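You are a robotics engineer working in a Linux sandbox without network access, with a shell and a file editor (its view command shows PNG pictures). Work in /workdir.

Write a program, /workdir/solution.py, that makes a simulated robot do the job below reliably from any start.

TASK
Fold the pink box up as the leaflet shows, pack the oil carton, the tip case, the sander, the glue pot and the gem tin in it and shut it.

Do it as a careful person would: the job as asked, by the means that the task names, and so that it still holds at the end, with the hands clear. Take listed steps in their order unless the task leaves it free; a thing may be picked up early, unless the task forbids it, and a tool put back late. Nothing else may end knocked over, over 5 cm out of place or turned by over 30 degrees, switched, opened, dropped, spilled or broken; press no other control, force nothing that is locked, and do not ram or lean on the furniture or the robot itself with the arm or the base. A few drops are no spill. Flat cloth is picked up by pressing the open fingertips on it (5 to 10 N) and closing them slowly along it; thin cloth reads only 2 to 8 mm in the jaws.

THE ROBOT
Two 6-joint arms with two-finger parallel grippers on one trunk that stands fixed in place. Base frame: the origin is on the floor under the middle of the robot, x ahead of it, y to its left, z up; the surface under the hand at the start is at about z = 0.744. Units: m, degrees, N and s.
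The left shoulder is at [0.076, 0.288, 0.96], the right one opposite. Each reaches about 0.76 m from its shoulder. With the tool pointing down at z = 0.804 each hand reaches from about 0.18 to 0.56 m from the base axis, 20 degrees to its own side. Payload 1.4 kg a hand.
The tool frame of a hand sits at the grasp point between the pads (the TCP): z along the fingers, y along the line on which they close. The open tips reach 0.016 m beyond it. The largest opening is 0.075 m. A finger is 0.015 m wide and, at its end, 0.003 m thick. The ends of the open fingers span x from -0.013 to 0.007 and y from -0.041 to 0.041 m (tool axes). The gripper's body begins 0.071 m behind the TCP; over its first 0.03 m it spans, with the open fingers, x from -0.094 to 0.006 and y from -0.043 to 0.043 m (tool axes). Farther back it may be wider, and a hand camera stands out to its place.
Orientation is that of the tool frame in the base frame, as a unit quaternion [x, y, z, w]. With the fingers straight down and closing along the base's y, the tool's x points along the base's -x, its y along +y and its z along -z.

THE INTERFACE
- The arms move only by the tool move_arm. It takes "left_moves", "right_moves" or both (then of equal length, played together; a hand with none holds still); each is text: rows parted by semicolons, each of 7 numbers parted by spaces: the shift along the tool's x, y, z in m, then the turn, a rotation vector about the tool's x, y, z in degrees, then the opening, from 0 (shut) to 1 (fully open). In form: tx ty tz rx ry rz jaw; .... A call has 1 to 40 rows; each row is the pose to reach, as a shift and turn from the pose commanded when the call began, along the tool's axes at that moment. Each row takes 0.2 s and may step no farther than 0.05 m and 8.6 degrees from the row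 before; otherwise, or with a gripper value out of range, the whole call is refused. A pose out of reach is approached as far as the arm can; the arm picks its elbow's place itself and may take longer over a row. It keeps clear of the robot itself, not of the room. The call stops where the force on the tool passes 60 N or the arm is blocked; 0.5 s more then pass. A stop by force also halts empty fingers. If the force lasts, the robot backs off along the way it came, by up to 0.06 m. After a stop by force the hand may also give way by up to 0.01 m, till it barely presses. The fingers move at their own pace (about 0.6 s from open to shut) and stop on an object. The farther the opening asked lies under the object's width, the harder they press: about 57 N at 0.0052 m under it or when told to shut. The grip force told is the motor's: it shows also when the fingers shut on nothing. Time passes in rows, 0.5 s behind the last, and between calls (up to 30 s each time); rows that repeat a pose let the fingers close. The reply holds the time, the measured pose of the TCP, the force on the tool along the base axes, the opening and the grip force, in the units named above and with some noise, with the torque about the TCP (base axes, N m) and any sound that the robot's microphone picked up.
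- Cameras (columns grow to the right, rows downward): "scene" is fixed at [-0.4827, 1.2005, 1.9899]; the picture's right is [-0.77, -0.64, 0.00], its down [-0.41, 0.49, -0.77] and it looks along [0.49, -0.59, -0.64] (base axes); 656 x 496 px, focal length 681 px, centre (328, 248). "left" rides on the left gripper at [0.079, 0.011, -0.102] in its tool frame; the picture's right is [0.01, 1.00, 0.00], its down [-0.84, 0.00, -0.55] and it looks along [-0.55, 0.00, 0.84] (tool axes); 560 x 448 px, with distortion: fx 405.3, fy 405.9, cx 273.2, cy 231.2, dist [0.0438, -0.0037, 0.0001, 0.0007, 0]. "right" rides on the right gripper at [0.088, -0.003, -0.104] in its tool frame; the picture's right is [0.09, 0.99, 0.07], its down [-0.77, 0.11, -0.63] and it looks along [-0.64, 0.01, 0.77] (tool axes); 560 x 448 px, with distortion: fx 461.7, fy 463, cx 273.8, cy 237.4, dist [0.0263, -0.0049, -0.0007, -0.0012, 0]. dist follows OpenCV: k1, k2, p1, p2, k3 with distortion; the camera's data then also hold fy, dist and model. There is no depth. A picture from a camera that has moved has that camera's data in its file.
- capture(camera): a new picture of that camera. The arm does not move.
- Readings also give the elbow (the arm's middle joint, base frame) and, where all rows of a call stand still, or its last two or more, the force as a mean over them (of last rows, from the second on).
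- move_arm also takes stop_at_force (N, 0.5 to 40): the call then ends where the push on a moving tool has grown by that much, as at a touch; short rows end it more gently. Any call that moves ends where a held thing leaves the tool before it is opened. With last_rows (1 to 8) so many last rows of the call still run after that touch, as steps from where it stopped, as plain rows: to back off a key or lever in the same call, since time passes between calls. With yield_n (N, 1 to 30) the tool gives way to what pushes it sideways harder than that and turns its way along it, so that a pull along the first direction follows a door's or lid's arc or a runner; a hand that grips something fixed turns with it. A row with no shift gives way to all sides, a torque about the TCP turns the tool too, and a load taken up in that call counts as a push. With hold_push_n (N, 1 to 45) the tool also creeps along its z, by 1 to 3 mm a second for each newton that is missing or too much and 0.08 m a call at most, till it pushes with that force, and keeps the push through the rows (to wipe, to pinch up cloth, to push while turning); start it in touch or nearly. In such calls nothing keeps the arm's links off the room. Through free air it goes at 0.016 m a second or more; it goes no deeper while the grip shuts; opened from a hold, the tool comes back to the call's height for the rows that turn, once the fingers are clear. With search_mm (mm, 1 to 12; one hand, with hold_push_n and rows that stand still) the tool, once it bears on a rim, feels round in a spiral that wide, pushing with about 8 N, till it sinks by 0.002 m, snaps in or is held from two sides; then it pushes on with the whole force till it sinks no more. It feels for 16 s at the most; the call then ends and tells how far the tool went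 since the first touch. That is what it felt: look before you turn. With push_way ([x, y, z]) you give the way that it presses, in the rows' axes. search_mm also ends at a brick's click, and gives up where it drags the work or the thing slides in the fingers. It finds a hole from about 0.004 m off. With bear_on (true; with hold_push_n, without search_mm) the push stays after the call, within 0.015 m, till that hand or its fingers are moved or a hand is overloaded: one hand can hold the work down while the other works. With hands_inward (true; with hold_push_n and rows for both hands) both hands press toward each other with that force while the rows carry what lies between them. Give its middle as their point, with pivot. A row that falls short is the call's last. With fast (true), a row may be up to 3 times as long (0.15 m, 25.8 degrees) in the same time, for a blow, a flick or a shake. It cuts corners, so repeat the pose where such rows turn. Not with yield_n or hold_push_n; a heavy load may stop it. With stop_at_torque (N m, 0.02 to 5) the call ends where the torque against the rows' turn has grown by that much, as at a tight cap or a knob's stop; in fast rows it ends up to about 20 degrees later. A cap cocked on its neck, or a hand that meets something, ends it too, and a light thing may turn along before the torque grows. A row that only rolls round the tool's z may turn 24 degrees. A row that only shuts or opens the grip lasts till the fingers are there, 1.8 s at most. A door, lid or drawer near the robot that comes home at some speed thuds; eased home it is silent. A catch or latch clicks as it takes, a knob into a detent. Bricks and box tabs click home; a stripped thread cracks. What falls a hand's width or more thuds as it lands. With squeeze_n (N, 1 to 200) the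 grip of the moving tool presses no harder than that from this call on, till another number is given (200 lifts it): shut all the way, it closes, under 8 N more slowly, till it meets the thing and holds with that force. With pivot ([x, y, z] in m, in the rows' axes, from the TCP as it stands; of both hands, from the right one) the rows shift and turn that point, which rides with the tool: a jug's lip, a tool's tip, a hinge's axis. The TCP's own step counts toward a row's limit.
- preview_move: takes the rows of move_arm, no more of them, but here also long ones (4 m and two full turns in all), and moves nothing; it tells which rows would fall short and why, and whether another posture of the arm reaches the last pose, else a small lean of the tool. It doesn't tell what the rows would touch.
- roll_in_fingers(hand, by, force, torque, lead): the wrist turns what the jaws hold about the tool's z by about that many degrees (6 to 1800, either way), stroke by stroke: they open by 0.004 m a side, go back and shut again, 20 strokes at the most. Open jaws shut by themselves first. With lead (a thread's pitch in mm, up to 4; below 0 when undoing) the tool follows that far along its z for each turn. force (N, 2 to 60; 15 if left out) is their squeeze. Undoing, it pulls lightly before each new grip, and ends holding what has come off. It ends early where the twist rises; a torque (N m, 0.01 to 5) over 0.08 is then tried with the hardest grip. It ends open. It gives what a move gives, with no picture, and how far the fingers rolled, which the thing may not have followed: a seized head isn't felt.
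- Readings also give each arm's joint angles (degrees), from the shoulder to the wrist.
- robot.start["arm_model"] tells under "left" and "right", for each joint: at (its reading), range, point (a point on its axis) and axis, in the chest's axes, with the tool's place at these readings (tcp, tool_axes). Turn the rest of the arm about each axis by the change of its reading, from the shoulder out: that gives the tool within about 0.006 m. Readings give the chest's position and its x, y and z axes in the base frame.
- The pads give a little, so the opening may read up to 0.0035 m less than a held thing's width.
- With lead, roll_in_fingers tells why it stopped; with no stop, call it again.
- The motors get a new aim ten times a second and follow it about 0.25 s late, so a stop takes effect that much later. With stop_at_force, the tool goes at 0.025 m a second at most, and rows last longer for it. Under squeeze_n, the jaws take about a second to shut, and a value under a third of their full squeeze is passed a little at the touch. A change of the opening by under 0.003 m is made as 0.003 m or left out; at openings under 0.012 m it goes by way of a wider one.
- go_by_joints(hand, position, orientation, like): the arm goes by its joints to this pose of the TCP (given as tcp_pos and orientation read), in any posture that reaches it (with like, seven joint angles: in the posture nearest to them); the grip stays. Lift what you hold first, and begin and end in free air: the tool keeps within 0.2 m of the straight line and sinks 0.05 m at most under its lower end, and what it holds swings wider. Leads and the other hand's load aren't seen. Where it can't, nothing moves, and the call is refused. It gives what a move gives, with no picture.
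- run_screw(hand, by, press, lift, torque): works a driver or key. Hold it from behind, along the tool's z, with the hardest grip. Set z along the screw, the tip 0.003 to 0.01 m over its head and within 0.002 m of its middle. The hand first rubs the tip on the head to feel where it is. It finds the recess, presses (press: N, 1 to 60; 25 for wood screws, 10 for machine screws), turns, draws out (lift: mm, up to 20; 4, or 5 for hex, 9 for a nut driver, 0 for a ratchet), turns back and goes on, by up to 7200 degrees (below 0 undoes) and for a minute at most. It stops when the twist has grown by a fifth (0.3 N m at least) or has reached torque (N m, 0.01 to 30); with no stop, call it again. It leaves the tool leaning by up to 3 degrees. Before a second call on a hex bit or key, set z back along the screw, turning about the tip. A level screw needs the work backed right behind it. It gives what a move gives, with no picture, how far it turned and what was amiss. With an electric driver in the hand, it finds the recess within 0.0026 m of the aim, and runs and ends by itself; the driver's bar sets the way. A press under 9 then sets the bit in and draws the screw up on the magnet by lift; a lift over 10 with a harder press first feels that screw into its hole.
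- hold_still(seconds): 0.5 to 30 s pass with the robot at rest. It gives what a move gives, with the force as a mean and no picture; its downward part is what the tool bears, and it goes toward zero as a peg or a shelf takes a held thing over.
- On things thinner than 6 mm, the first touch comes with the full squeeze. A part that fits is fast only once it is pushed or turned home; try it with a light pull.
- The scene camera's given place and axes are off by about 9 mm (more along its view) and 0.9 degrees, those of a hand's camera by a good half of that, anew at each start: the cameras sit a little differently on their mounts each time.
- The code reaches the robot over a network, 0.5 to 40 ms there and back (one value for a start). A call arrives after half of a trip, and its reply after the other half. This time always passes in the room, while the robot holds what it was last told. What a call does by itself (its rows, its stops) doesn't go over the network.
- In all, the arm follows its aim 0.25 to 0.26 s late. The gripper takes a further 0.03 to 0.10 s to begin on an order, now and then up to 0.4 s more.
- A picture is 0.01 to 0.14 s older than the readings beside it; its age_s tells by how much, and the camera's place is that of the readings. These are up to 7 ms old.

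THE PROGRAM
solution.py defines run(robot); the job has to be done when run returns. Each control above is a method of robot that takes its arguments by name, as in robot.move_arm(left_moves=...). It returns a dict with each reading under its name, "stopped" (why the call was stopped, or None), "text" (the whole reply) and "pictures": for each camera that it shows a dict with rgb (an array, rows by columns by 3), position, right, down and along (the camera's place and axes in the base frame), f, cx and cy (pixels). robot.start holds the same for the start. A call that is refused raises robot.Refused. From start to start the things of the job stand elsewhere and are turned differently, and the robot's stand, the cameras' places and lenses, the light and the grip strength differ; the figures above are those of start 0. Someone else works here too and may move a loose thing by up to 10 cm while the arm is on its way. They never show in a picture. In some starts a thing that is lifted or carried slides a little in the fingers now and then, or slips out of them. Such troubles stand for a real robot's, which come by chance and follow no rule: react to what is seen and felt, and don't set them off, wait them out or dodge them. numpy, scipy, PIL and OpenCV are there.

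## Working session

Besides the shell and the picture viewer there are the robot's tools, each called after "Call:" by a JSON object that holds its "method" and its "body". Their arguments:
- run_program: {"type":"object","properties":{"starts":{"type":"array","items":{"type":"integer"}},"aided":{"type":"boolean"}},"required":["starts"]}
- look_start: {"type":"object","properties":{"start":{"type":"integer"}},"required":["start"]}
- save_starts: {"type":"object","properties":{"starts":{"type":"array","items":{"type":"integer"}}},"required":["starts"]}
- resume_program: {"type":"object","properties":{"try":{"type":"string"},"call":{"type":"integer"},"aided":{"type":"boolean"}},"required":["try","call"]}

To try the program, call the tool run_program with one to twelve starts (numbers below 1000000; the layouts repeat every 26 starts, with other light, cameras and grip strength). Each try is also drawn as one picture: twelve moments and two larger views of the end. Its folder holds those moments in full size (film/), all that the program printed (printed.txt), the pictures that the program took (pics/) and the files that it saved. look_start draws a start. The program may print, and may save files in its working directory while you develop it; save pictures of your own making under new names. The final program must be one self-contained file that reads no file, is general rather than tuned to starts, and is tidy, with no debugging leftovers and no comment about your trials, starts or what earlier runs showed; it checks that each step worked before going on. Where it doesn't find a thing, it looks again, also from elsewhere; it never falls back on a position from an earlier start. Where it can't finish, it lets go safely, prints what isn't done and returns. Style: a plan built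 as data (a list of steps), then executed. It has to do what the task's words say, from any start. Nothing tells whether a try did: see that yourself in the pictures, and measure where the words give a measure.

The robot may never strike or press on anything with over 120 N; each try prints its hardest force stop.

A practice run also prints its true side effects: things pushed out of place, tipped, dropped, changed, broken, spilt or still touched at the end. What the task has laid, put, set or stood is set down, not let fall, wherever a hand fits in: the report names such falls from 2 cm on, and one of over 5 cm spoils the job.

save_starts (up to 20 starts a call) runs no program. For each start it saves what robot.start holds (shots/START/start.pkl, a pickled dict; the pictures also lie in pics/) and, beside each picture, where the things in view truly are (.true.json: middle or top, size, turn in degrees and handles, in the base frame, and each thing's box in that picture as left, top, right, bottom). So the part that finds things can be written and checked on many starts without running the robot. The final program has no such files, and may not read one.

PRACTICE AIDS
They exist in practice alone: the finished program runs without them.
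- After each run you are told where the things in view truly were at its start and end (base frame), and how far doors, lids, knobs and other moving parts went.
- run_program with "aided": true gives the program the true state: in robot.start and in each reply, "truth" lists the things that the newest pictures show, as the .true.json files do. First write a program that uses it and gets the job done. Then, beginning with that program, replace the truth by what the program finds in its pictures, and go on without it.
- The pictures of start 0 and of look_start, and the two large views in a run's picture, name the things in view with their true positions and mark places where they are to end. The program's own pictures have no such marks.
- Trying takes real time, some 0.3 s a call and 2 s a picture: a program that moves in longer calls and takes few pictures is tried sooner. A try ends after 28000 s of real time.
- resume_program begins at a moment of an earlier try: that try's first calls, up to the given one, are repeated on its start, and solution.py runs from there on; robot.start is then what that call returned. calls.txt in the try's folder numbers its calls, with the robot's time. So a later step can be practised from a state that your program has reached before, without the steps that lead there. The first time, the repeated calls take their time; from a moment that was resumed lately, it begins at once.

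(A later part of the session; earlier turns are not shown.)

```bash
cd /workdir && cat src/a_head.py src/c_rig.py src/d_box.py
```

```text
"""Fold the pink mailer box as its leaflet shows, pack the five goods and shut the lid."""
import re
from contextlib import contextmanager, suppress
from copy import copy
from dataclasses import dataclass, field, replace
from functools import cached_property, partial
from itertools import cycle, islice, repeat

import cv2
import numpy as np
from scipy.linalg import block_diag
from scipy.ndimage import map_coordinates
from scipy.optimize import approx_fprime, least_squares
from scipy.spatial.transform import Rotation

HANDS = ("left", "right")
OTHER = {"left": "right", "right": "left"}
SIGN = {"left": 1, "right": -1}
X, Y, Z = np.eye(3)
DOWN = np.diag([-1.0, 1.0, -1.0])
TIP = np.array([-0.003, 0.0, 0.016])  # middle of the fingertips, tool axes
OPENING = 0.075
TABLE = 0.744  # nominal height; the cameras measure it


class Failed(Exception):
    """A step could not be brought to its end."""


def rot(axis, degrees):
    """Rotation matrix about a unit axis; an array of angles gives a stack of them."""
    a = np.radians(np.asarray(degrees, float))[..., None, None]
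    k = np.cross(np.eye(3), axis)
    return np.eye(3) + np.sin(a) * k + (1 - np.cos(a)) * (k @ k)


def rotvec(matrix):
    return Rotation.from_matrix(matrix).as_rotvec()


def unrotvec(vector):
    return Rotation.from_rotvec(vector).as_matrix()


def unit(vectors):
    return vectors / (np.linalg.norm(vectors, axis=-1, keepdims=True) + 1e-12)


def grid(*ranges):
    """Every combination of the ranges' values, as one flat array for each range."""
    return [values.ravel() for values in np.meshgrid(*ranges, indexing="ij")]


def wrap(degrees, period=360):
    return (degrees + period / 2) % period - period / 2


def heading(vector):
    return np.degrees(np.arctan2(vector[1], vector[0]))


def attitude(azimuth, tilt, roll=0):
    """Tool axes with the fingers tilted from straight down toward an azimuth, then rolled."""
    return rot(Z, azimuth) @ rot(Y, -np.asarray(tilt)) @ rot(Z, roll) @ DOWN


@dataclass
class Aim:
    """Where a point of the tool is to be, and the force with which it is to push there.

    While a move is being chosen, places and axes are stacks: one entry for each candidate."""

    at: np.ndarray
    axes: np.ndarray
    jaw: float = 0.0
    force: np.ndarray = field(default_factory=lambda: np.zeros(3))
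    point: np.ndarray = field(default_factory=TIP.copy)

    def about(self, point):
        return replace(self, at=self.at + self.axes @ (point - self.point), point=point)

    def shifted(self, by):
        return replace(self, at=self.at + by, force=np.zeros(3))

    def carried(self, old, new):
        """The same aim at a box that has since been moved."""
        turn = rot(Z, new.turn - old.turn)
        return replace(self, at=new.origin + (self.at - old.origin) @ turn.T, axes=turn @ self.axes)

    def pick(self, index):
        return replace(self, at=self.at[index] if self.at.ndim > 1 else self.at, axes=self.axes[index])

    @property
    def pose(self):
        return self.at - self.axes @ self.point, self.axes


class Rig:
    """Both arms, commanded by aims in the base frame."""

    FRICTION = np.array([0.1, 0.5, 0.25, 0.3, 0.2, 0.3])  # degrees by which a joint trails

    def __init__(self, robot):
        self.robot, self.reply = robot, robot.start
        self.arm = {h: Arm(robot.start, h) for h in HANDS}
        self.offset = {h: np.zeros(6) for h in HANDS}  # true joint angles less their readings
        self.sent = {h: self.reading(h) for h in HANDS}
        self.lead = {h: np.zeros(6) for h in HANDS}
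        self.aim = {h: Aim(self.where(h), self.axes(h), 1.0) for h in HANDS}
        self.squeeze, self.clicks = 200, 0
        self.adrift = False  # after a stop, the poses that the robot counts from are known only roughly

    def reading(self, hand):
        return (np.array(self.reply[hand + "_tcp_pos"]),
                Rotation.from_quat(self.reply[hand + "_orientation"]).as_matrix())

    def joints(self, hand):
        arm, (tcp, axes) = self.arm[hand], self.reading(hand)
        q = arm.inverse(tcp + arm.shift, axes)[0]
        return q + arm.sag(q)

    def axes(self, hand):
        return self.arm[hand].forward(self.joints(hand) + self.offset[hand])[1]

    def where(self, hand, point=TIP):
        tcp, axes = self.arm[hand].forward(self.joints(hand) + self.offset[hand])
        return tcp + axes @ point

    def gap(self, hand):
        return self.reply[hand + "_gripper_width"]

    def course(self, hand, first, last, rows):
        """Poses to command on the straight way between two aims."""
        arm, first = self.arm[hand], first.about(last.point)
        s = np.linspace(0, 1, rows + 1)[:, None]
        at = first.at + s * (last.at - first.at)
        axes = first.axes @ unrotvec(s * rotvec(first.axes.T @ last.axes))
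        q = arm.inverse(at - axes @ last.point, axes)[0]
        return self.command(hand, q, arm.strain(q, at, first.force + s * (last.force - first.force)),
                            first.jaw + s[:, 0] * (last.jaw - first.jaw))

    def command(self, hand, q, strain, jaws):
        """Poses to command so that the joints, soft and with friction, pass through these angles."""
        steps, q = np.diff(q, axis=0), (q + strain)[1:]
        for k, step in enumerate(steps):
            self.lead[hand] = np.clip(self.lead[hand] + 2 * step, -self.FRICTION, self.FRICTION)
            q[k] += self.lead[hand]
        return list(zip(*self.commanded(hand, q), jaws[1:]))

    def commanded(self, hand, q):
        """The pose to ask for, so that the joints' aims are truly these angles."""
        arm = self.arm[hand]
        q = q - arm.sag(q) - self.offset[hand]
        tcp, axes = arm.forward(np.clip(q, arm.limits[:, 0] + 0.5, arm.limits[:, 1] - 0.5))
        return tcp - arm.shift, axes

    def travel(self, route, aims):
        """Take the arms through rows of joint angles (left, then right) to these aims."""
        if self.adrift:
            self.anchor()
        poses = {h: self.command(h, route[:, HANDS.index(h)], 0, [a.jaw] * len(route)) for h, a in aims.items()}
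        self.aim.update(aims)
        self.send(poses)

    def move(self, aims, speed=0.08, rows=1):
        """Take each hand through its aim or list of aims, in at least so many rows for each."""
        ways = {h: a if isinstance(a, list) else [a] for h, a in aims.items()}
        poses = {h: [] for h in ways}
        for k in range(max(map(len, ways.values()))):
            ends = {h: way[min(k, len(way) - 1)] for h, way in ways.items()}
            need = [rows]
            for h, end in ends.items():
                now = self.aim[h].about(end.point)
                need += [np.linalg.norm(end.at - now.at) / (0.2 * speed),
                         np.degrees(np.linalg.norm(rotvec(now.axes.T @ end.axes))) / 7.5,
                         np.linalg.norm(end.force - now.force) / 5]
            for h, end in ends.items():
                poses[h] += self.course(h, self.aim[h], end, int(np.ceil(max(need))))
                self.aim[h] = end
        self.send(poses)

    def settle(self, hand, aims, speed=0.06):
        """Go through these aims, set off by as much as the hand is now off its aim. Returns them as sent."""
        miss = self.aim[hand].at - self.where(hand, self.aim[hand].point)
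        aims = [replace(aim, at=aim.at + miss) for aim in aims]
        self.move({hand: aims}, speed, 3)
        return aims

    def spell(self, hand, poses):
        """Rows of text for poses; the rotation vectors run on smoothly beyond half a turn."""
        (origin, axes), last, rows = self.sent[hand], np.zeros(3), []
        for place, turned, jaw in poses:
            turn = np.degrees(rotvec(axes.T @ turned))
            last = min(turn, turn - 360 * turn / max(np.linalg.norm(turn), 1e-9), key=lambda t: np.linalg.norm(t - last))
            rows.append(" ".join(f"{v:.5f}" for v in (*(place - origin) @ axes, *last, jaw)))
        return "; ".join(rows)

    def allows(self, route, ways):
        """Whether the robot's own check lets the arms take this route and then these ways."""
        moves = {}
        for h, way in ways.items():
            q = [*route[np.linspace(0, len(route) - 1, 7).astype(int)[1:], HANDS.index(h)],
                 *(self.arm[h].led(aim) for aim in way[::1 + len(way) // 35])]
            moves[h + "_moves"] = self.spell(h, [(*self.commanded(h, row), way[0].jaw) for row in q])
        try:
            return "fall short" not in self.robot.preview_move(**moves)["text"]
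        except self.robot.Refused:
            return False

    def send(self, poses):
        """Play commanded poses, split so that no row and no call is too long."""
        count = max(map(len, poses.values()))
        rows, before = [], dict(self.sent)
        for row in zip(*(poses.get(h, [(*self.sent[h], self.aim[h].jaw)] * count) for h in HANDS)):
            row = dict(zip(HANDS, row))
            steps = {h: (p - before[h][0], rotvec(before[h][1].T @ r)) for h, (p, r, _) in row.items()}
            parts = 1 + int(max(max(np.linalg.norm(d) / 0.049, np.degrees(np.linalg.norm(t)) / 8.4)
                                for d, t in steps.values()))
            for s in np.arange(1, parts + 1) / parts:
                rows.append({h: (before[h][0] + s * d, before[h][1] @ unrotvec(s * t), row[h][2])
                             for h, (d, t) in steps.items()})
            before = row
        for k in range(0, len(rows), 40):
            moves = {h + "_moves": self.spell(h, [row[h] for row in rows[k:k + 40]]) for h in HANDS}
            self.reply = self.robot.move_arm(**moves, squeeze_n=self.squeeze)
            self.sent = {h: pose[:2] for h, pose in rows[k:k + 40][-1].items()}
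            self.clicks += self.reply["text"].count("click")
            if self.reply["stopped"] or "out of reach" in self.reply["text"]:
                return self.carry_on(rows[k:])

    def carry_on(self, rows):
        """After a call that ended early: go on if only the card has left the fingers."""
        why = self.reply["stopped"] or "a pose was out of reach"
        harmless = re.search(r"row (\d+).*left the tool", why)
        self.sent, self.adrift = {h: self.reading(h) for h in HANDS}, True
        if not harmless:
            self.relax()
            raise Failed(why)
        self.send({h: [row[h] for row in rows[int(harmless[1]) - 1:]] for h in HANDS})

    def anchor(self):
        """Command the last poses outright."""
        with suppress(self.robot.Refused):
            for h, (place, axes) in self.sent.items():
                self.reply = self.robot.go_by_joints(hand=h, position=place.tolist(), like=self.reply[h + "_joint angles"],
                                                     orientation=Rotation.from_matrix(axes).as_quat().tolist())
            self.adrift = False

    def relax(self):
        """Command both hands to where they are."""
        self.sent = {h: self.reading(h) for h in HANDS}
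        self.aim = {h: Aim(self.where(h), self.axes(h), min(self.gap(h) / OPENING, 1)) for h in HANDS}
        self.anchor()

    def wait(self, seconds):
        self.reply = self.robot.hold_still(seconds=seconds)


def mirrored(outline):
    return [(u, -v) for u, v in outline[::-1]]


def make_panels():
    """The blank's panels: parent, a point of the crease, the way out from it, and the outline.

    Flat coordinates: u toward the lid, v to the left, from the middle of the floor."""
    across = {
        "floor": (None, 0, 1, [(76.7, 96.5), (-76.5, 96.5)]),
        "front wall": ("floor", -76.5, -1, [(-76.5, 96.5), (-124.5, 96.5)]),
        "wall top": ("front wall", -124.5, -1, [(-124.5, 94.5), (-131.2, 94.5)]),
        "inner wall": ("wall top", -131.2, -1, [(-131.2, 94), (-179, 92), (-179, 70), (-182, 68),
                                                (-182, 39), (-179, 37)]),
        "back wall": ("floor", 76.7, 1, [(125, 96.5), (76.7, 96.5)]),
        "lid": ("back wall", 125, 1, [(268, 93), (125, 93)]),
        "flap": ("lid", 268, 1, [(306, 75.5), (268, 86)]),
    }
    panels = {name: (parent, u * X, way * X, half + mirrored(half))
              for name, (parent, u, way, half) in across.items()}
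    paired = {
        "side": ("floor", 96.5 * Y, Y, [(73.3, 96.5), (73.3, 145), (-73.3, 145), (-73.3, 96.5)]),
        "front ear": ("side", -73.3 * X, -X, [(-73.3, 99.5), (-73.3, 143), (-116, 143), (-134, 133), (-134, 99.5)]),
        "back ear": ("side", 73.3 * X, X, [(128, 99.5), (128, 132.5), (110, 143), (73.3, 143), (73.3, 99.5)]),
        "wing": ("lid", 93 * Y, Y, [(260, 93), (244, 131.5), (174, 131.5), (150, 119.5), (135, 107), (130, 93)]),
    }
    for hand, sign in SIGN.items():
        flip = np.array([1, sign, 1])
        for name, (parent, crease, way, outline) in paired.items():
            panels[f"{hand} {name}"] = (f"{hand} {parent}" if parent in paired else parent, crease * flip,
                                        way * flip, outline if sign > 0 else mirrored(outline))
    return {name: Panel(parent, crease / 1000, way, np.pad(outline, ((0, 0), (0, 1))) / 1000)
            for name, (parent, crease, way, outline) in panels.items()}


@dataclass
class Panel:
    parent: str
    crease: np.ndarray
    way: np.ndarray
    outline: np.ndarray

    @cached_property
    def hinge(self):
        return np.cross(self.way, Z)

    @cached_property
    def border(self):
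        """Points along the outline, and the way out of the panel at each."""
        points, ways = [], []
        for a, b in zip(self.outline, np.roll(self.outline, -1, 0)):
            count = int(np.linalg.norm(b - a) / 0.005)
            points += [a + (b - a) * (k + 0.5) / count for k in range(count)]
            ways += [unit(np.cross(b - a, Z))] * count
        return np.array(points), np.array(ways)


def cut_edges(name):
    """Both ends of each of a panel's edges that is no crease, and the way out of the panel there."""
    ends = np.stack([PANELS[name].outline, np.roll(PANELS[name].outline, -1, 0)], 1)
    for other, panel in PANELS.items():
        if name in (other, panel.parent):
            ends = ends[np.abs((ends - panel.crease) @ panel.way).max(1) > 0.001]
    return ends, np.cross(ends[:, 1] - ends[:, 0], Z)


PANELS = make_panels()
CUTS = {name: cut_edges(name) for name in PANELS}
CARD = 0.003


@dataclass
class Block:
    """A cuboid, given by a frame and two opposite corners in it."""

    turn: np.ndarray
    shift: np.ndarray
    low: np.ndarray
    high: np.ndarray

    def distance(self, points):
        local = self.turn.T @ points.reshape(-1, 3).T - (self.shift @ self.turn + (self.low + self.high) / 2)[:, None]
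        beyond = np.maximum(np.abs(local) - (self.high - self.low)[:, None] / 2, 0)
        return np.sqrt((beyond * beyond).sum(0)).reshape(points.shape[:-1])


@dataclass
class Box:
    """Where the box lies (middle of its floor, heading of the lid) and how far each crease is folded."""

    origin: np.ndarray
    turn: float
    angles: dict = field(default_factory=lambda: dict.fromkeys(PANELS, 0.0))

    def folded(self, angles):
        return replace(self, angles={**self.angles, **angles})

    @cached_property
    def frames(self):
        """Turn and shift that take each panel's flat coordinates to the base frame."""
        frames = {"floor": (rot(Z, self.turn), self.origin)}
        for name, panel in list(PANELS.items())[1:]:
            turn, shift = frames[panel.parent]
            after = turn @ cv2.Rodrigues(panel.hinge * np.radians(self.angles[name]))[0]
            frames[name] = after, shift + (turn - after) @ panel.crease
        return frames

    def frame(self, name):
        return self.frames[name]

    def nudged(self, by, names):
        """The box shifted along x and y, turned, and folded further at the named creases."""
        return Box(self.origin + [by[0], by[1], 0], self.turn + by[2],
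                   {**self.angles, **{name: self.angles[name] + more for name, more in zip(names, by[3:])}})

    def possible(self, names):
        return all(-8 < self.angles[name] < (93 if name in ("front wall", "back wall") else 110) for name in names)

    def moved(self, x, y, turn):
        return replace(self, origin=np.array([x, y, self.origin[2]]), turn=turn)

    @cached_property
    def rim(self):
        """Points along all its edges."""
        return np.vstack([self.place(name, panel.border[0][::3]) for name, panel in PANELS.items()])

    def place(self, name, flat):
        turn, shift = self.frame(name)
        return np.asarray(flat) @ turn.T + shift

    def slab(self, name):
        outline = PANELS[name].outline
        return Block(*self.frame(name), outline.min(0) - CARD / 2 * Z, outline.max(0) + CARD / 2 * Z)
```

```bash
cd /workdir && cat src/e_plan.py src/i_strokes.py
```

```text
@dataclass
class Stroke:
    """Candidates for one hand's way: its aims, what each candidate costs, and the panels it may touch."""

    hand: str
    aims: list
    cost: np.ndarray
    touches: tuple = ()
    margin: float = 0.0  # room to leave beyond the usual


def shortfall(room, wanted):
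    """Penalty that is 0 with the wanted room, 1 with none, and grows fast beyond."""
    lack = np.maximum(1 - room / wanted, 0)
    return lack ** 2 + 4 * np.maximum(lack - 0.8, 0)


class Planner:
    """Chooses poses and routes that keep the arms clear of each other, the box and the room."""

    BODY = [Block(np.eye(3), np.zeros(3), np.array(low), np.array(high)) for low, high in (
        ((-0.13, -0.4, 0.86), (0.14, 0.4, 0.93)), ((-0.08, -0.08, 0), (0.08, 0.08, 1.8)),
        ((0, 0.25, 0.92), (0.17, 0.35, 1.05)), ((0, -0.35, 0.92), (0.17, -0.25, 1.05)))]
    USABLE = 6.0  # highest cost of a way that may be taken
    WANTED = np.where(np.arange(len(Arm.RADII)) < Arm.FINGERS, 0.008, 0.02)

    def __init__(self, rig):
        self.rig, self.obstacles, self.table = rig, {}, TABLE
        self.random = np.random.default_rng(0)

    def clearance(self, balls, box, touches=()):
        """Free room around each ball."""
        room = balls[..., 2] - self.table
        for name in touches:
            room = np.minimum(room, (box.slab(name) if name in PANELS else self.obstacles[name]).distance(balls))
        if touches:
            room[..., Arm.RADII < 0.009] = 1
        for block in (*self.BODY, *(b for n, b in self.obstacles.items() if n not in touches),
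                      *(box.slab(name) for name in PANELS if name not in touches)):
            room = np.minimum(room, block.distance(balls))
        return room - Arm.RADII

    @staticmethod
    def gap(first, second):
        """Least room between two arms' balls."""
        big = (Arm.RADII > 0.007) | (Arm.RADII < 0.0035)
        a, b, radii = first[..., big, :], second[..., big, :], Arm.RADII[big]
        squares = (a * a).sum(-1)[..., None] + (b * b).sum(-1)[..., None, :] - 2 * a @ np.swapaxes(b, -1, -2)
        return (np.sqrt(np.abs(squares)) - radii[:, None] - radii).min((-1, -2))

    def rate(self, stroke, boxes, keep):
        """The best candidates of a stroke: index, cost, and the balls as they stand and as commanded."""
        arm = self.rig.arm[stroke.hand]
        q, room = map(np.array, zip(*(arm.inverse(*aim.pose) for aim in stroke.aims)))
        cost = stroke.cost + shortfall(room.min(0), 10) + (((q[0] - self.rig.joints(stroke.hand)) / 500) ** 2).sum(1)
        best = np.argsort(cost + 0.3 * self.random.random(len(cost)))[:np.clip((cost < cost.min() + 2).sum(), keep, 800)]
        cost, worst, balls = cost[best], 0, []
        for joints, aim, box in zip(q[:, best], (aim.pick(best) for aim in stroke.aims), boxes):
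            led = joints + arm.strain(joints, aim.at, aim.force) - self.rig.offset[stroke.hand]
            balls.append([arm.balls(joints, aim.jaw), arm.balls(led, aim.jaw) - arm.shift])
            ends = np.minimum(led - arm.limits[:, 0], arm.limits[:, 1] - led).min(-1)
            body = np.min([block.distance(balls[-1][1]) - Arm.RADII for block in self.BODY], (0, 2))
            near = shortfall(self.clearance(balls[-1][0], box, stroke.touches), self.WANTED + stroke.margin).max(-1)
            worst = np.maximum(worst, near + shortfall(ends, 4) + shortfall(body, 0.03))
        order = np.argsort(cost + worst)[:keep]
        return best[order], (cost + worst)[order], np.moveaxis(np.array(balls, np.float32), 2, 0)[order]

    def ranking(self, boxes, strokes):
        """Costs and ways of the usable pairs of two strokes' candidates, the best first."""
        index, cost, balls = self.rate(strokes[0], boxes, 12)
        if cost[0] > self.USABLE:
            return
        others, extra, beside = self.rate(strokes[1], boxes, 120)
        total, checked = cost[:, None] + extra + 0.15, set()
        while total.min() < self.USABLE:
            i, k = np.unravel_index(total.argmin(), total.shape)
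            if i in checked:
                yield total[i, k], {s.hand: [aim.pick(n) for aim in s.aims] for s, n in zip(strokes, (index[i], others[k]))}
                total[i] = total[:, k] = np.inf
            else:
                total[i] += shortfall(self.gap(balls[i], beside).min(1), np.array([0.035, 0.025])).max(-1) - 0.15
                checked.add(i)

    def crowding(self, box, poses, front):
        """Penalty for the box at poses (x, y, heading) near other things or over the table's edge."""
        places = np.concatenate([poses[..., :2], np.full_like(poses[..., :1], box.origin[2])], -1)
        rim = (box.rim - box.origin) @ rot(Z, box.turn - poses[..., 2]) + places[..., None, :]
        room = np.min([block.distance(rim).min(-1) for block in self.obstacles.values()], 0)
        return shortfall(room, 0.03) + shortfall(poses[..., 0] - front - 0.04, 0.03)

    def path(self, box, goal, front):
        """States of the box on a free way over the table, and how much worse that is than its ends."""
        ends = np.array([[*b.origin[:2], b.turn] for b in (box, goal)])
        s = np.linspace(0, 1, 9)[:, None]
        bulges = np.c_[tuple(grid((0, -0.03, 0.03, -0.06), (0, -0.03, 0.03), (0, -12, 12)))]
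        poses = ends[0] + s * (ends[1] - ends[0]) + 4 * s * (1 - s) * bulges[:, None]
        bad = self.crowding(box, poses, front)
        price = bad.max(1) - bad[:, [0, -1]].max(1)
        best = np.argmin(price + np.abs(bulges) @ [2, 2, 0.005])
        return [box.moved(*pose) for pose in poses[best]], price[best]

    def stations(self, box, wish, front):
        """Free places for the box, spreading out from the wished one."""
        poses = np.c_[tuple(grid(np.arange(0.3, 0.53, 0.02), np.arange(0, 0.31, 0.02), range(-60, 81, 10)))]
        bad, scale = self.crowding(box, poses, front), np.array([0.04, 0.07, 20])
        score = np.linalg.norm((poses - wish) / scale, axis=1) + 4 * bad + 100 * (bad > 0.7)
        for _ in range(16):
            best = np.argmin(score)
            if score[best] < 100 and self.path(box, box.moved(*poses[best]), front)[1] < 1.5:
                yield box.moved(*poses[best])
            score += 3 * np.exp(-(((poses - poses[best]) / scale) ** 2).sum(1))

    def route(self, aims, box):
        """Rows of joint angles that take the hands to these aims through free air."""
        rig = self.rig
        ends = np.array([[rig.arm[h].inverse(*a.get(h, rig.aim[h]).pose)[0] for h in HANDS] for a in ({}, aims)])
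        moving = np.array([[h in aims] for h in HANDS])

        def curve(bulges, count):
            s = np.linspace(0, 1, count)[:, None, None]
            bulge = (1 - s) * bulges[:, :1] + s * bulges[:, 1:]
            return ends[0] + s * (ends[1] - ends[0]) + 4 * s * (1 - s) * bulge

        def price(bulges):
            q = curve(bulges, 26)
            balls = [rig.arm[h].balls(q[:, :, k], max(rig.aim[h].jaw, aims.get(h, rig.aim[h]).jaw))
                     for k, h in enumerate(HANDS)]
            bad = shortfall(self.gap(*balls), 0.04)
            for k, h in enumerate(HANDS):
                if h in aims:
                    low, high = rig.arm[h].limits.T
                    bad += shortfall(np.minimum(q[:, :, k] - low, high - q[:, :, k]).min(-1), 5)
                    bad += shortfall(self.clearance(balls[k], box).min(-1), 0.025)
            return np.maximum(bad - bad[:, [0, -1]].max(1, keepdims=True), 0).sum(1)

        best, spread = np.zeros((1, 2, 2, 6)), 16
        for _ in range(6 if price(best)[0] > 0.02 else 0):
            tries = best + spread * moving * self.random.normal(size=(60, 2, 2, 6)) * np.linspace(0, 1, 60)[:, None, None, None]
            best, spread = tries[[np.argmin(price(tries) + (tries ** 2).sum((1, 2, 3)) / 2e4)]], spread * 0.8
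        fine = curve(best, 200)[0]
        way = np.r_[0, np.cumsum((np.abs(np.diff(fine, axis=0)) / [6, 7, 7, 8, 8, 8]).max((1, 2)))]
        eased = (1 - np.cos(np.linspace(0, np.pi, int(way[-1] * 1.2) + 4))) / 2
        return fine[np.minimum(np.searchsorted(way, eased * way[-1]), 199)], price(best)[0]


LEANS = np.array([(azimuth, tilt) for tilt in (0, 10, 20, 30, 38, 45, 52, 58, 65, 72)
                  for azimuth in np.linspace(-180, 180, min(1 + tilt // 2, 18), endpoint=False)])
FRONT = ("front wall", "wall top", "inner wall")
BACK = ("back wall", "lid")
FRONT_EARS = ("left front ear", "right front ear")
LOCKED = FRONT + FRONT_EARS + ("left side", "right side")


def leaning(lean, yaw):
    """Tool axes for an index into LEANS and a turn about the upright."""
    azimuth, tilt = LEANS[lean].T
    return attitude(azimuth, tilt, yaw - azimuth)


def backed(aim, distance=0.055):
    return aim.shifted(-distance * aim.axes[..., 2])


@dataclass
class Grip:
    """Places (flat coordinates, mm) at which to take a panel by its faces, and the fingers' headings in it."""

    panel: str
    spots: list
    way: float
    spread: float = 40
    touches: tuple = ()

    def candidates(self):
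        spot, turn, flip = grid(range(len(self.spots)), np.arange(-self.spread, self.spread + 1, 10), (1, -1))
        z, y = rot(Z, self.way + turn) @ X, np.outer(flip, Z)
        return np.array(self.spots)[spot] / 1000, np.stack([np.cross(y, z), y, z], -1), (turn / 80) ** 2 + 0.03 * spot


def side_grip(side, places=(0, 15, -15)):
    return Grip(side + " side", [(u, SIGN[side] * 119, 0) for u in places], -90 * SIGN[side],
                touches=(side + " front ear", side + " back ear"))


def front_grip(hand):
    return Grip("front wall", [(-103, SIGN[hand] * v, 3) for v in (52, 30, 0)], 0, 60, FRONT + FRONT_EARS)


def tab_grip(name):
    if name == "flap":
        return Grip(name, [(281, v, 0) for v in (0, 30, -30, 55, -55)], 180, 70, ("lid",))
    sign = SIGN[name.split()[0]]
    if "wing" in name:
        return Grip(name, [(230, sign * 117, 0)], -140 * sign, 50, ("lid",))
    return Grip(name, [(114 * PANELS[name].way[0], sign * 124, 0)], -90 * sign)


def gripping(hand, boxes, grip, jaws):
    """The fingers ride with a panel; they come and leave along themselves."""
    flat, local, cost = grip.candidates()
    aims = [Aim(box.place(grip.panel, flat), box.frame(grip.panel)[0] @ local, jaw) for box, jaw in zip(boxes, jaws)]
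    for end in (0, -1):
        aims[end] = backed(aims[end]) if aims[end].jaw else aims[end]
    return Stroke(hand, aims, cost, (grip.panel, *grip.touches))


def clamping(hand, boxes, grip, weight):
    """Hold the box by a wall and bear down on it."""
    stroke = gripping(hand, boxes, grip, [0.45] * 2 + [0] * (len(boxes) - 2))
    stroke.aims[3:] = [replace(aim, force=-weight * Z) for aim in stroke.aims[3:]]
    return stroke


def pinning(hand, box, count, weight, spots, panel="floor"):
    """Press down on a level panel with shut fingertips."""
    spot, lean, yaw = grid(range(len(spots)), range(len(LEANS)), range(-180, 180, 30))
    aim = Aim(box.place(panel, np.array(spots) / 1000)[spot] + CARD / 2 * Z, leaning(lean, yaw), 0, -weight * Z)
    aims = [aim.shifted(0.07 * Z), aim.shifted(0.012 * Z), replace(aim, force=-3 * Z)] + [aim] * (count - 3)
    below = [name for name in PANELS if box.frame(name)[0][2, 2] > 0.96 or panel == "lid"]
    return Stroke(hand, aims, 0.3 * (LEANS[lean, 1] / 100) ** 2, tuple(below))


def sliding(hand, boxes):
    """Open fingertips press on the flat blank and take it along."""
    azimuth, tilt, roll = grid(range(-180, 180, 10), (0, 10, 20, 30, 45), (0, 180))
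    aims = [Aim(box.place("floor", [0.04, 0, CARD / 2]), attitude(azimuth + box.turn, tilt, roll), 1, -12 * Z) for box in boxes]
    for k, height in ((0, 0.07), (1, 0.012), (-2, 0.012), (-1, 0.07)):
        aims[k] = aims[k].shifted(height * Z)
    return Stroke(hand, aims, (tilt / 100) ** 2, tuple(PANELS))


def sweeping(hand, boxes, panel, spots, forces, gaps, turns=(0,), touches=()):
    """Shut fingers push on a panel's outer face, or stay a gap off it."""
    spot, lean, yaw, turn = grid(range(len(spots)), range(len(LEANS)), range(-180, 180, 20), turns)
    flat, outline, (x, z, radius) = np.array(spots)[spot] / 1000, PANELS[panel].outline, Arm.FINGER.T
    balls = np.vstack([np.c_[x, side * (radius - 0.001), z] for side in (1, -1)]) - TIP
    aims, worst = [], 0
    for share, box, force, gap in zip(np.linspace(0, 1, len(boxes)), boxes, forces, gaps):
        frame, axes = box.frame(panel)[0], leaning(lean, yaw + share * turn)
        local = balls @ np.swapaxes(axes, 1, 2) @ frame + flat[:, None]
        over = ((local > outline.min(0) - 0.002) & (local < outline.max(0) + 0.002))[..., :2].all(-1)
        off = np.where(over, local[..., 2] + np.tile(radius, 2), 0).max(1) + CARD / 2
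        aims.append(Aim(box.place(panel, flat - np.outer(off + gap, Z)), axes, 0, force * frame[:, 2]))
        worst = np.maximum(worst, off)
    return Stroke(hand, aims, (worst / 0.04) ** 2 + abs(turn) / 600 + 0.03 * spot, (panel, *touches))


def crimping(hand, boxes, name, rows, radius):
    """Open fingers astride a tab's parent push the tab over, then pinch both together.

    Each row: the room (mm) left to the tab and to the parent (none for the pinch), the push,
    and the turn by which the finger behind the parent leads."""
    panel, (flat, local, cost) = PANELS[name], tab_grip(name).candidates()
    flat = flat - np.outer((flat - panel.crease) @ panel.way, panel.way)
    z = np.arange(16, -44, -2)
    edges = (np.r_[np.c_[0 * z + 6, 0 * z, z], np.c_[0.82 * z - 21, 0 * z, z]] / 1000 - TIP) @ np.swapaxes(local, 1, 2)
    along, extent = (edges + flat[:, None]) @ panel.hinge, panel.outline @ panel.hinge
    lead, aims = np.where((along > extent.min()) & (along < extent.max()), edges @ panel.way, 1).min(1), []
    for box, (room, slack, push, turn) in zip(boxes, rows):
        frame, turned = box.frame(panel.parent)[0], rot(panel.hinge, -turn)
        inward, up = riding([box.angles[name]], [radius], room / 1000 + CARD / 2)[0]
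        gap = (up + CARD / 2 + slack / 1000) / turned[2, 2] if slack else 0
        at = flat - inward * panel.way + (up if gap else CARD) * Z - (np.outer(lead, panel.way) + gap / 2 * Z) @ turned.T
        aims.append(Aim(box.place(panel.parent, at), frame @ turned @ local, gap / OPENING, -push * frame @ panel.way))
    aims[0], aims[-1] = backed(aims[0]), backed(aims[-1])
    return Stroke(hand, aims, cost, (name, panel.parent))


def riding(angles, lengths, off=1.5):
    """Side view of a chain of folded panels: the place behind its end, and the way that folds it further."""
    totals = np.radians(np.cumsum(angles))
    normal = np.array([np.sin(totals[-1]), np.cos(totals[-1])])
    return np.array([-np.cos(totals), np.sin(totals)]) @ lengths - off * normal, normal


@dataclass
class Row:
    """A fingertip's place (mm) and push (N), inward and up from one of the floor's creases."""

    place: tuple
    tilt: float
    gap: float = 0
    push: tuple = (0, 0)
    finger: int = -1  # -1 for the outer one, 1 for the inner


def across(hand, box, name, rows, touches, leans, yaws=(0,), places=(0,)):
    """The hand works square to one of the floor's creases, with the jaws opening across it."""
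    along, lean, yaw, flip = grid(places, leans, yaws, (90, -90))
    frame, aims = rot(Z, box.turn + heading(-PANELS[name].way)), []
    for row in rows:
        axes = frame @ rot(Z, yaw) @ rot(Y, -row.tilt) @ rot(X, lean) @ rot(Z, flip) @ DOWN
        at = box.place("floor", PANELS[name].crease) + np.outer(along, frame[:, 1]) + frame[:, ::2] @ row.place / 1000
        inner = axes[..., 1] * np.sign(axes[..., 1] @ frame[:, 0])[:, None]
        aims.append(Aim(at - inner * row.finger * row.gap / 2000, axes, row.gap / 1000 / OPENING, frame[:, ::2] @ row.push))
    return Stroke(hand, aims, (lean / max(leans) / 2) ** 2 + (yaw / 40) ** 2 + (along / 0.08) ** 2, (name, "floor", *touches))


def picking(hand, good):
    """Open fingers come down astride a thing. From their first place the camera sees it."""
    choices = (range(0, 360, 20), (0,), (0,)) if good.round else ((0, 180), range(-12, 13, 6), (0, -12, 12))
    turn, roll, along, aside, lean = grid(*choices, (0, -4, 4), range(-20, 31, 10))
    frame, local = rot(Z, good.turn + turn), np.c_[along, aside, 9 + abs(roll) / 3 + abs(lean) / 10] / 1000
    aim = Aim(good.origin + np.einsum("nij,nj->ni", frame, local), frame @ rot(X, roll) @ rot(Y, lean) @ DOWN,
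              (good.width + 0.019) / OPENING, point=TIP - [0.001, 0, 0.006])
    aims = [replace(aim.shifted(aim.axes @ [0.025, 0, -0.07]), jaw=1), aim.shifted(0.04 * Z), aim.shifted(0.022 * Z), aim]
    return Stroke(hand, aims, (lean / 100) ** 2 + (roll / 14) ** 2 + (along / 45) ** 2 + (aside / 15) ** 2, ("board", "floor"))


def packing(hand, good, box, slots):
    """Pick a thing up, lift it over the walls and lower it into one of these slots."""
    pick = picking(hand, good)
    index, slot, flip, tilt = grid(range(len(pick.cost)), range(len(slots)), (0, 180), (0, -10, 10))
    aims, frame = [aim.pick(index) for aim in pick.aims], rot(Z, box.turn)
    grasp = aims[-1]
    turn = rot(Z, flip - heading(grasp.axes[..., 1].T))
    held = np.einsum("nij,nj->ni", turn, grasp.at - good.origin) * (1 - X)
    laid = Aim(box.place("floor", slots[slot] + held), frame @ turn @ grasp.axes @ rot(Y, tilt),
               (good.width + 0.012) / OPENING, point=grasp.point)
    aims += [backed(grasp, 0.085), laid.shifted(0.08 * Z), laid.shifted(0.025 * Z), laid]
    return replace(pick, aims=aims, cost=pick.cost[index] + (tilt / 18) ** 2)


def raking(hand, name, good, by):
    """Shut fingertips come down behind a thing and draw it along."""
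    azimuth, tilt, roll = grid(range(-60, 61, 10), range(10, 61, 5), range(-90, 91, 15))
    behind = ((good.origin - good.corners) @ unit(by)).max() + 0.026
    aim = Aim(good.origin - behind * unit(by) + 0.008 * Z, attitude(heading(-by) + azimuth, tilt, roll))
    end = aim.shifted(by + 0.008 * unit(by))
    return Stroke(hand, [backed(aim.shifted(0.03 * Z), 0.04), aim.shifted(0.02 * Z), aim, end, end.shifted(0.05 * Z)],
                  (tilt / 60) ** 2 + (azimuth / 150) ** 2, ("board", name))


def viewing(hand, mount, target, azimuth, count=1, dip=60):
    """The hand's camera looks down at a target, toward an azimuth if it can."""
    lean, yaw, distance = grid(range(len(LEANS)), range(-180, 180, 20), (0.3, 0.35, 0.4))
    axes = leaning(lean, yaw)
    sight = axes @ mount[1] @ unit(Z - 0.15 * Y)
    cost = ((sight - attitude(azimuth, 90 - dip)[:, 2]) ** 2).sum(1) + abs(distance - 0.35)
    return Stroke(hand, [Aim(target - sight * distance[:, None], axes, 1, point=mount[0])] * count, cost, margin=0.04)
```

```bash
cd /workdir && cat src/g_eyes.py dev/h.py dev/mk.py dev/ed.py dev/show.sh
```

```text
def screws(axes, points):
    """Motions that turn about these axes, as shift of the origin and turn."""
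    return np.c_[np.cross(points, axes), axes]


class Eyes:
    """Takes pictures and fits the box to them. Each fit also improves what is known of the cameras.

    A camera's errors: six joint offsets (rad), shift (m) and turn (rad) on its mount, shift of
    the arm's foot, and the width (pixels) by which pink bleeds over an edge."""

    CAMERAS = (*HANDS, "scene")
    ENOUGH = 0.45  # share of the edges that a good fit explains
    HAND_ERRORS = np.r_[0.015, 0.02, 0.02, 0.035, 0.035, 0.035, [0.004] * 3, [0.006] * 3, [0.004] * 3, 0.5]
    SCENE_ERRORS = np.r_[[0.001] * 6, [0.008] * 3, [0.01] * 3, [0.001] * 3, 0.5]
    JITTER = np.r_[0.0015, 0.002, 0.002, 0.004, 0.004, 0.004, [0.0003] * 3, [0.0005] * 6, 0.3]  # anew in each picture

    def __init__(self, rig):
        self.rig, self.mount = rig, {}
        for camera in self.CAMERAS:
            picture = rig.robot.start["pictures"][camera]
            place, axes = rig.reading(camera) if camera in HANDS else (np.zeros(3), np.eye(3))
            lens = unrotvec(rotvec(np.array([picture["right"], picture["down"], picture["along"]]).T))
            self.mount[camera] = (picture["position"] - place) @ axes, axes.T @ lens
        self.known = np.r_[np.zeros(48), TABLE]  # the cameras' errors, then the table's height
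        self.weights = np.diag(np.r_[self.HAND_ERRORS, self.HAND_ERRORS, self.SCENE_ERRORS, 0.008] ** -2)
        self.level = {}  # for each camera, the pinkness that parts card from table

    def errors(self, camera):
        return slice(16 * self.CAMERAS.index(camera), 16 * self.CAMERAS.index(camera) + 16)

    def seat(self, view, errors):
        """Give a view the pose that these errors mean; return the motion that each of them makes."""
        place, axes, joints = np.zeros(3), np.eye(3), np.zeros((6, 6))
        if view.camera in HANDS:
            arm, q = self.rig.arm[view.camera], view.q + np.degrees(errors[:6])
            (place, axes), joints = arm.forward(q), screws(*arm.hinges(q))
            place = place - arm.shift
        shift, turn = self.mount[view.camera]
        view.place, view.axes = place + errors[12:15] + axes @ (shift + errors[6:9]), axes @ unrotvec(errors[9:12]) @ turn
        return np.vstack([joints, np.c_[axes.T, np.zeros((3, 3))], screws(axes.T, view.place), np.eye(3, 6)])

    def take(self, camera):
        rig = self.rig
        picture = rig.robot.capture(camera=camera)["pictures"][camera]
        view = View(camera, picture, rig.joints(camera) if camera in HANDS else None)
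        self.seat(view, self.known[self.errors(camera)])
        for h in HANDS:
            view.hide(rig.arm[h].balls(rig.joints(h) + rig.offset[h], rig.gap(h) / OPENING))
        self.tint(view)
        return view

    def tint(self, view):
        """Mark a view's pixels from 1 for card to -1 for anything else."""
        level = self.level.get(view.camera)
        if level is None:
            x, y = grid(np.arange(0.3, 0.8, 0.01), np.arange(-0.4, 0.5, 0.01))
            pixels = view.pixels(np.c_[x, y, np.full(len(x), self.known[-1])])
            values = view.sample(view.pink, pixels)[view.sample(view.free, pixels) > 0]
            level = np.percentile(values, 20) + 0.06 if len(values) else 0.06
        view.card = np.clip((view.pink - level) / 0.06, -1, 1).astype(np.float32)

    def see_fingertips(self, hand, views):
        """Correct a camera's seat by where its pictures show the tips of the open fingers."""
        view, mount = copy(views[0]), slice(self.errors(hand).start + 6, self.errors(hand).start + 12)
        brightest = np.exp(np.max([v.logs.mean(2) for v in views], 0))

        def expected(errors, z=0.016):
            view.place, view.axes = self.mount[hand][0] + errors[:3], unrotvec(errors[3:]) @ self.mount[hand][1]
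            return view.pixels(np.array([[0.0055, side * 0.0397, z] for side in (1, -1)]))

        seen, span = [], np.arange(-40, 40, 0.5)
        for at, root in zip(expected(self.known[mount]), expected(self.known[mount], 0)):
            window = at + span[:, None, None] * unit(at - root) + span[:, None] * (unit(at - root) @ [[0, 1], [-1, 0]])
            shades = view.sample(brightest, window, 1)
            parts = cv2.connectedComponents(np.uint8(shades < np.percentile(shades, [1, 70]).mean()))[1]
            finger = parts == np.bincount(parts[0], parts[0] > 0).argmax()
            top = np.flatnonzero(finger.sum(1) > 2).max(initial=0)
            if not (6 < top < len(span) - 3 and 0 < finger[top - 6].sum() < 36):
                return
            seen += list(window[top, round(np.flatnonzero(finger[top - 6]).mean())])
        rows = np.zeros((4, len(self.known)))
        rows[:, mount] = approx_fprime(self.known[mount], lambda errors: expected(errors).ravel(), 1e-5)
        self.weights += rows.T @ rows
        self.known += np.linalg.solve(self.weights, rows.T @ (seen - expected(self.known[mount]).ravel()))

    def learn_levels(self, views, box):
        for camera in {view.camera for view in views}:
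            inside, outside = [], []
            for view in (view for view in views if view.camera == camera):
                near = cv2.blur((view.render(box) > 0).astype(np.float32), (9, 9))
                around = cv2.dilate(near, np.ones((25, 25))) > 0.01
                inside += list(view.pink[(near > 0.99) & (view.free > 0)][::7])
                outside += list(view.pink[around & (near < 0.01) & (view.free > 0)][::3])
            if min(len(inside), len(outside)) > 200:
                self.level[camera] = 0.55 * np.percentile(inside, 25) + 0.45 * np.percentile(outside, 70)

    @staticmethod
    def likeliest(views, boxes):
        return max(boxes, key=lambda box: sum(view.agreement(box) for view in views))

    def scan(self, views, box, name):
        return self.likeliest(views, [box] + [box.folded({name: angle}) for angle in range(0, 101, 10)])

    def search(self, views, box, names):
        """Move the box and the named creases until its faces cover the most pink."""
        steps = np.diag([0.002, 0.002, 1] + [2] * len(names))
        pairs = [steps[3 + k] - steps[3 + names.index(PANELS[name].parent)]
                 for k, name in enumerate(names) if PANELS[name].parent in names]
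        for size in (8, 4, 2, 1):
            for name in names if size > 2 else ():
                box = self.scan(views, box, name)
            for _ in range(4):
                before = box
                for step in (*steps, *pairs):
                    tries = [box.nudged(sign * size * step, names) for sign in (1, -1)]
                    box = self.likeliest(views, [box] + [b for b in tries if b.possible(names)])
                if box is before:
                    break
        return box

    def fit(self, views, box, names=(), reaches=(10, 6, 4, 3)):
        """Lay the box's edges on those in the views. Returns it and the share of edge points that fit."""
        start = np.r_[self.known, np.zeros(3 + len(names) + 16 * len(views))]
        prior = block_diag(self.weights, np.diag(np.r_[0.02, 0.02, 5.0, [6] * len(names), np.tile(self.JITTER, len(views))] ** -2))
        state, own = start.copy(), 52 + len(names)

        def current():
            return replace(box, origin=np.r_[box.origin[:2], state[48] + CARD / 2]).nudged(state[49:own], names)

        for reach in reaches:
            now, rows, misses = current(), [np.zeros((0, len(state)))], [np.zeros(0)]
            creases = {n: screws([now.frame(n)[0] @ PANELS[n].hinge], now.place(n, PANELS[n].crease))[0] for n in names}
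            for k, view in enumerate(views):
                lasting, passing = self.errors(view.camera), slice(own + 16 * k, own + 16 * k + 16)
                errors = state[lasting] + state[passing]
                motions = np.zeros((len(state), 7))
                motions[lasting] = motions[passing] = block_diag(-self.seat(view, errors), 1)
                motions[48:51, :3] = Z, X, Y
                motions[51, :6] = np.radians(screws([Z], now.origin))
                for name, flat, normals in view.edges(now):
                    for i, crease in enumerate(names):
                        motions[52 + i, :6] = np.radians(creases[crease]) * (crease in lineage(name))
                    points = now.place(name, flat)
                    at = view.pixels(points)
                    slope = ((view.pixels(points[:, None] + 1e-4 * np.eye(3)) - at[:, None]) * normals[:, None]).sum(2) / 1e-4
                    rows.append(np.c_[slope, np.cross(points, slope), np.ones(len(at))] @ motions.T)
                    misses.append(view.nearest_edge(at + errors[15] * normals, normals, reach))
            rows, misses = np.vstack(rows), np.concatenate(misses)
            count, rows, misses = len(rows), rows[np.isfinite(misses)], misses[np.isfinite(misses)]
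            step = np.zeros(len(state))
            for scale in (reach, reach / 2, reach / 3, reach / 4):
                trust = 3 / reach ** 2 / (1 + ((misses - rows @ step) / scale) ** 2)
                weights = prior + rows.T @ (trust[:, None] * rows)
                step = np.linalg.solve(weights, rows.T @ (trust * misses) + prior @ (start - state))
            state += step
        share = (np.abs(misses - rows @ step) < 1.5).sum() / max(count, 40)
        if share > self.ENOUGH:
            self.known, self.weights = state[:49], np.linalg.inv(np.linalg.inv(weights)[:49, :49])
            for h in HANDS:
                errors = self.known[self.errors(h)]
                self.rig.offset[h], self.rig.arm[h].shift = np.degrees(errors[:6]), errors[12:15]
        return current(), share

# ---------------- dev harness ----------------
import builtins, pickle, time, base64, zlib, traceback
np.set_printoptions(precision=4, suppress=True, linewidth=200)
_f=open('log.txt','w')
def print(*a): builtins.print(*a,file=_f,flush=True)
def S(a,k=1,d=0): return ','.join(('%.'+str(d)+'f')%(x*k) for x in np.ravel(a))
SH={'left side':'LS','right side':'RS','left front ear':'LFE','right front ear':'RFE','left back ear':'LBE','right back ear':'RBE','front wall':'FW','wall top':'WT','inner wall':'IW','back wall':'BW','lid':'LID','left wing':'LW','right wing':'RW','flap':'FL'}
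def tname(n): return n.replace('pink box ','').replace('lid wing','wing').replace('lid flap','flap')
class D: patch=''; rej=0; previews=[]; brief=False; state=None; stop=None; verbose=(); snap=(); step=None; job=None; log=[]; states={}; then=None; tries=None
def plain(o):
    if type(o).__name__ in ('Box','Block','Aim','Good'): return ('@',type(o).__name__,{k:plain(getattr(o,k)) for k in o.__dataclass_fields__})
    if isinstance(o,dict): return {k:plain(v) for k,v in o.items()}
    return o.copy() if isinstance(o,(np.ndarray,set,list)) else o
def fancy(o):
    if isinstance(o,tuple) and len(o)==3 and isinstance(o[0],str) and o[0]=='@': return globals()[o[1]](**fancy(o[2]))
    if isinstance(o,dict): return {k:fancy(v) for k,v in o.items()}
    return o.copy() if isinstance(o,(np.ndarray,set,list)) else o
def getstate(j): return {n:{k:plain(v) for k,v in vars(o).items() if k not in ('rig','eyes','planner','robot','reply','arm','random')} for n,o in dict(j=j,rig=j.rig,eyes=j.eyes,planner=j.planner).items()}
def setstate(j,s):
    for n,o in dict(j=j,rig=j.rig,eyes=j.eyes,planner=j.planner).items(): vars(o).update(fancy(s[n]))
    for h in HANDS: j.rig.arm[h].shift=j.eyes.known[j.eyes.errors(h)][12:15]
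class Spy:
    keys=['t','chest position','chest axes']+[h+'_'+k for h in HANDS for k in 'tcp_pos,orientation,contact_force,ft_torque,gripper_width,grip_force,joint angles,elbow'.split(',')]
    def __init__(s,robot): s.r=robot; s.start=dict(robot.start); s.Refused=robot.Refused; s.last=robot.start; s.T={}; s.n=0; s.when={}; s.moved=0; s.see(robot.start)
    def see(s,r):
        for t in r.get('truth',[]): s.T[tname(t['name'])]=t; s.when[tname(t['name'])]=s.n
    def fresh(s,k): return s.when.get(k,-1)>=s.moved
    def __getattr__(s,n):
        def f(**kw):
            s.n+=1; r=getattr(s.r,n)(**kw)
            if n in ('move_arm','hold_still','go_by_joints'): s.moved=s.n
            s.see(r)
            if n=='capture': D.log.append(dict(n=s.n,h=kw['camera'],pic={k:v for k,v in r['pictures'][kw['camera']].items() if k!='rgb'},truth=r.get('truth'),read={k:v for k,v in s.last.items() if k not in('pictures','truth')},state=getstate(D.job),step=D.step))
            elif n!='preview_move':
                s.last=r
                ex=[l for l in r['text'].split('\n') if l.split(':')[0] not in s.keys and 'joints allow' not in l and 'stops so far' not in l and 'mean force' not in l]
                if ex: print('  !!',s.n,*[e[:110] for e in ex])
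            else: D.rej+='fall short' in r['text']; D.previews.append((dict(D.job.rig.sent),kw,r['text']))
            return r
        return f
def wrapm(cls,name):
    def deco(g):
        f=getattr(cls,name); setattr(cls,name,lambda *a,**k: g(f,*a,**k)); return g
    return deco
SEEN={}
def tangles(sp,est=None):
    out=[]
    for k,a in SH.items():
        t=sp.T[k]['now'] if sp.fresh(k) else None; e=est[k] if est else None
        old=SEEN.get((k,est is None),(0,0))
        if (t is not None and abs(t-old[0])>2.5) or (est and abs(e-old[1])>2.5):
            SEEN[k,est is None]=(old[0] if t is None else t,e); out.append(a+'='+('%.0f/'%e if est else '')+('?' if t is None else '%.0f'%t))
    return ' '.join(out)
@wrapm(Job,'adopt')
def _(f,j,box,share):
    sp=j.rig.robot; t=sp.T.get('pink box'); d=''
    if t and sp.fresh('pink box'): d='d %s,%.1f'%(S(box.origin-t['centre'],1000),wrap(box.turn-t['yaw']-90))+(' tilt%d'%t['tilt'] if t['tilt']>1 else '')
    print('  %s v%d %.2f (%s,%.0f)'%(traceback.extract_stack()[-3].name,len(D.log),share,S(box.origin[:2],1000),box.turn),d,tangles(sp,box.angles)); return f(j,box,share)
@wrapm(Job,'choose')
def _(f,p,boxes,strokes):
    r=f(p,boxes,strokes); D.costs.append(r[0]); return r
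D.costs=[]
@wrapm(Job,'stand')
def _(f,j,draft,*a):
    D.costs=[]; D.rej=0; t=time.process_time(); D.move=getattr(draft,'__qualname__','front').split('.')[0]; print(' >',D.move,'#%d'%j.rig.robot.n); r=f(j,draft,*a); print('  .stand',list(r[2] or '-')[0],S(D.costs[:24],1,1).replace('inf','-'),'rej%d'%D.rej,'%.0fs'%(time.process_time()-t)); return r
D.move=None
@wrapm(Job,'shift')
def _(f,j,goal): print('  shift to',S(goal.origin[:2],1000),'%.0f'%goal.turn); m=D.move; D.move='shift'; f(j,goal); D.move=m
@wrapm(Rig,'move')
def _(f,rig,aims,*a,**k):
    if D.move not in D.verbose: return f(rig,aims,*a,**k)
    W={h:w if isinstance(w,list) else [w] for h,w in aims.items()}; box=D.job.box; B=rot(Z,box.turn); sp=rig.robot
    for i in range(max(map(len,W.values()))):
        f(rig,{h:w[min(i,len(w)-1)] for h,w in W.items()},*a,**k)
        for c in D.snap: sp.capture(camera=list(W)[0] if c=='hand' else c)
        if D.brief: print('    ',S((rig.where(list(W)[0])-rig.aim[list(W)[0]].about(TIP).at)@B,1000),tangles(sp),'\\'); continue
        print('    %d'%sp.n,*['%s %s e%s g%.1f'%(h[0],S((rig.aim[h].about(TIP).at-box.origin)@B,1000),S((rig.where(h,rig.aim[h].point)-rig.aim[h].at)@B,1000),rig.gap(h)*1000) for h in W],tangles(sp))
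@wrapm(Rig,'travel')
def _(f,rig,route,aims):
    f(rig,route,aims)
    for h in aims:
        e=rig.where(h)-rig.aim[h].about(TIP).at
        if np.linalg.norm(e)>0.012: print('  off',h,S(e,1000))
_sight=sight
def sight(j,views):
    seen=_sight(j,views); sp=j.rig.robot; o=[]
    for k,g in seen.items():
        t=sp.T.get(k); b=sp.T.get('pink box')
        o.append(k[:3]+(' %s,%.0f'%(S((g.origin-t['centre'])[:2],1000),0 if g.round else wrap(g.turn-t['yaw'],180)) if t and sp.fresh(k) else ' ('+S(g.origin[:2],1000)+')'))
        if floor_at(j,g.origin)==j.planner.table+CARD: o.append('IN '+S(((g.origin-j.box.origin)@rot(Z,j.box.turn))[:2],1000))
    print('  sight v%d'%len(D.log),*o); return seen
@wrapm(Job,'expect')
def _(f,j,hand,*a): print('    gap %.1f'%(j.rig.gap(hand)*1000),'\\'); f(j,hand,*a)
@wrapm(Rig,'settle')
def _(f,rig,hand,aims,*a):
    r=f(rig,hand,aims,*a); print('    settle',S(r[-1].at-aims[-1].at,1000),'e',S(rig.where(hand,aims[-1].point)-aims[-1].at,1000),'\\'); return r
def mark(j): D.states[j.rig.robot.n]=getstate(j)
@wrapm(Job,'look')
def _(f,j,*a,**k): f(j,*a,**k); mark(j)
def run(robot):
    sp=Spy(robot)
    if D.state:
        n,st,start=pickle.loads(zlib.decompress(base64.b85decode(D.state))); sp.n=n; now=sp.start; sp.start=start
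    j=D.job=Job(sp)
    if D.state: j.rig.reply=now; setstate(j,st); exec(D.patch)
    try:
        for step in PLAN:
            if step.subject==D.stop: break
            if step.subject in j.achieved: continue
            D.step=step.subject; mark(j); print('==',step.subject,'#%d t%.0f cpu%.0f'%(sp.n,sp.last['t'],time.process_time()))
            if not carry_out(j,replace(step,tries=D.tries or step.tries)): print('GAVE UP',step.subject); j.let_go(); D.then=None; break
        mark(j); print('== end #%d t%.0f cpu%.0f'%(sp.n,sp.last['t'],time.process_time()))
        if D.then: D.then(j); mark(j); print('== then #%d'%sp.n)
    except Exception: print(traceback.format_exc()[-700:])
    start={k:({c:{a:b for a,b in p.items() if a!='rgb'} for c,p in v.items()} if k=='pictures' else v) for k,v in sp.start.items() if k!='truth'}
    pickle.dump(dict(previews=D.previews,log=D.log,states=D.states,start=start),open('log.pkl','wb'))
"""python3 dev/mk.py [RUN:CALL] ['python settings' | file.py]..."""
import sys,glob,pickle,zlib,base64,re,os
os.chdir('/workdir'); s=''.join(open(f).read() for f in sorted(glob.glob('src/*.py')))
if sys.argv[1:]!=['final']:
    s+=open('dev/h.py').read()
    for a in sys.argv[1:]:
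        if re.fullmatch(r'\w+:\d+',a):
            r,n=a.split(':'); L=pickle.load(open('runs/%s/log.pkl'%r,'rb'))
            if int(n) not in L['states']: sys.exit(str(list(L['states'])))
            s+='D.state=%r\n'%base64.b85encode(zlib.compress(pickle.dumps((int(n),L['states'][int(n)],L['start']))))
        else: s+=(open(a).read() if a.endswith('.py') else a)+'\n'
open('solution.py','w').write(s); compile(s,'solution.py','exec')
def sub(f,a,b):
    import glob; f=glob.glob('/workdir/src/'+f+'_*.py')[0] if len(f)==1 else f
    s=open(f).read(); assert s.count(a)==1,(f,a,s.count(a)); open(f,'w').write(s.replace(a,b))
def redef(f,name,new):
    import glob,re; f=glob.glob('/workdir/src/'+f+'_*.py')[0] if len(f)==1 else f
    s=open(f).read(); m=re.search(r'^( *)(def|class) '+name+r'\b',s,re.M); ind=len(m[1])
    e=re.compile(r'\n+(?= {0,%d}\S)'%ind).search(s,m.end()); j=e.start() if e else len(s.rstrip('\n'))
    open(f,'w').write(s[:m.start()]+new.strip('\n')+s[j:] if new else s[:m.start()].rstrip('\n')+s[j:])
cd /workdir; date; N=${1:-$(ls runs | tail -1 | cut -d_ -f1)}; for R in runs/${N}*; do echo "##### $R"; python3 -c "
import re,sys; sys.stdout.write(re.sub(r' *\\\\\n    +',' | ',open('$R/log.txt').read()))" | uniq | grep -v "${2:-zzzz}" | cut -c1-${3:-400}; done
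```

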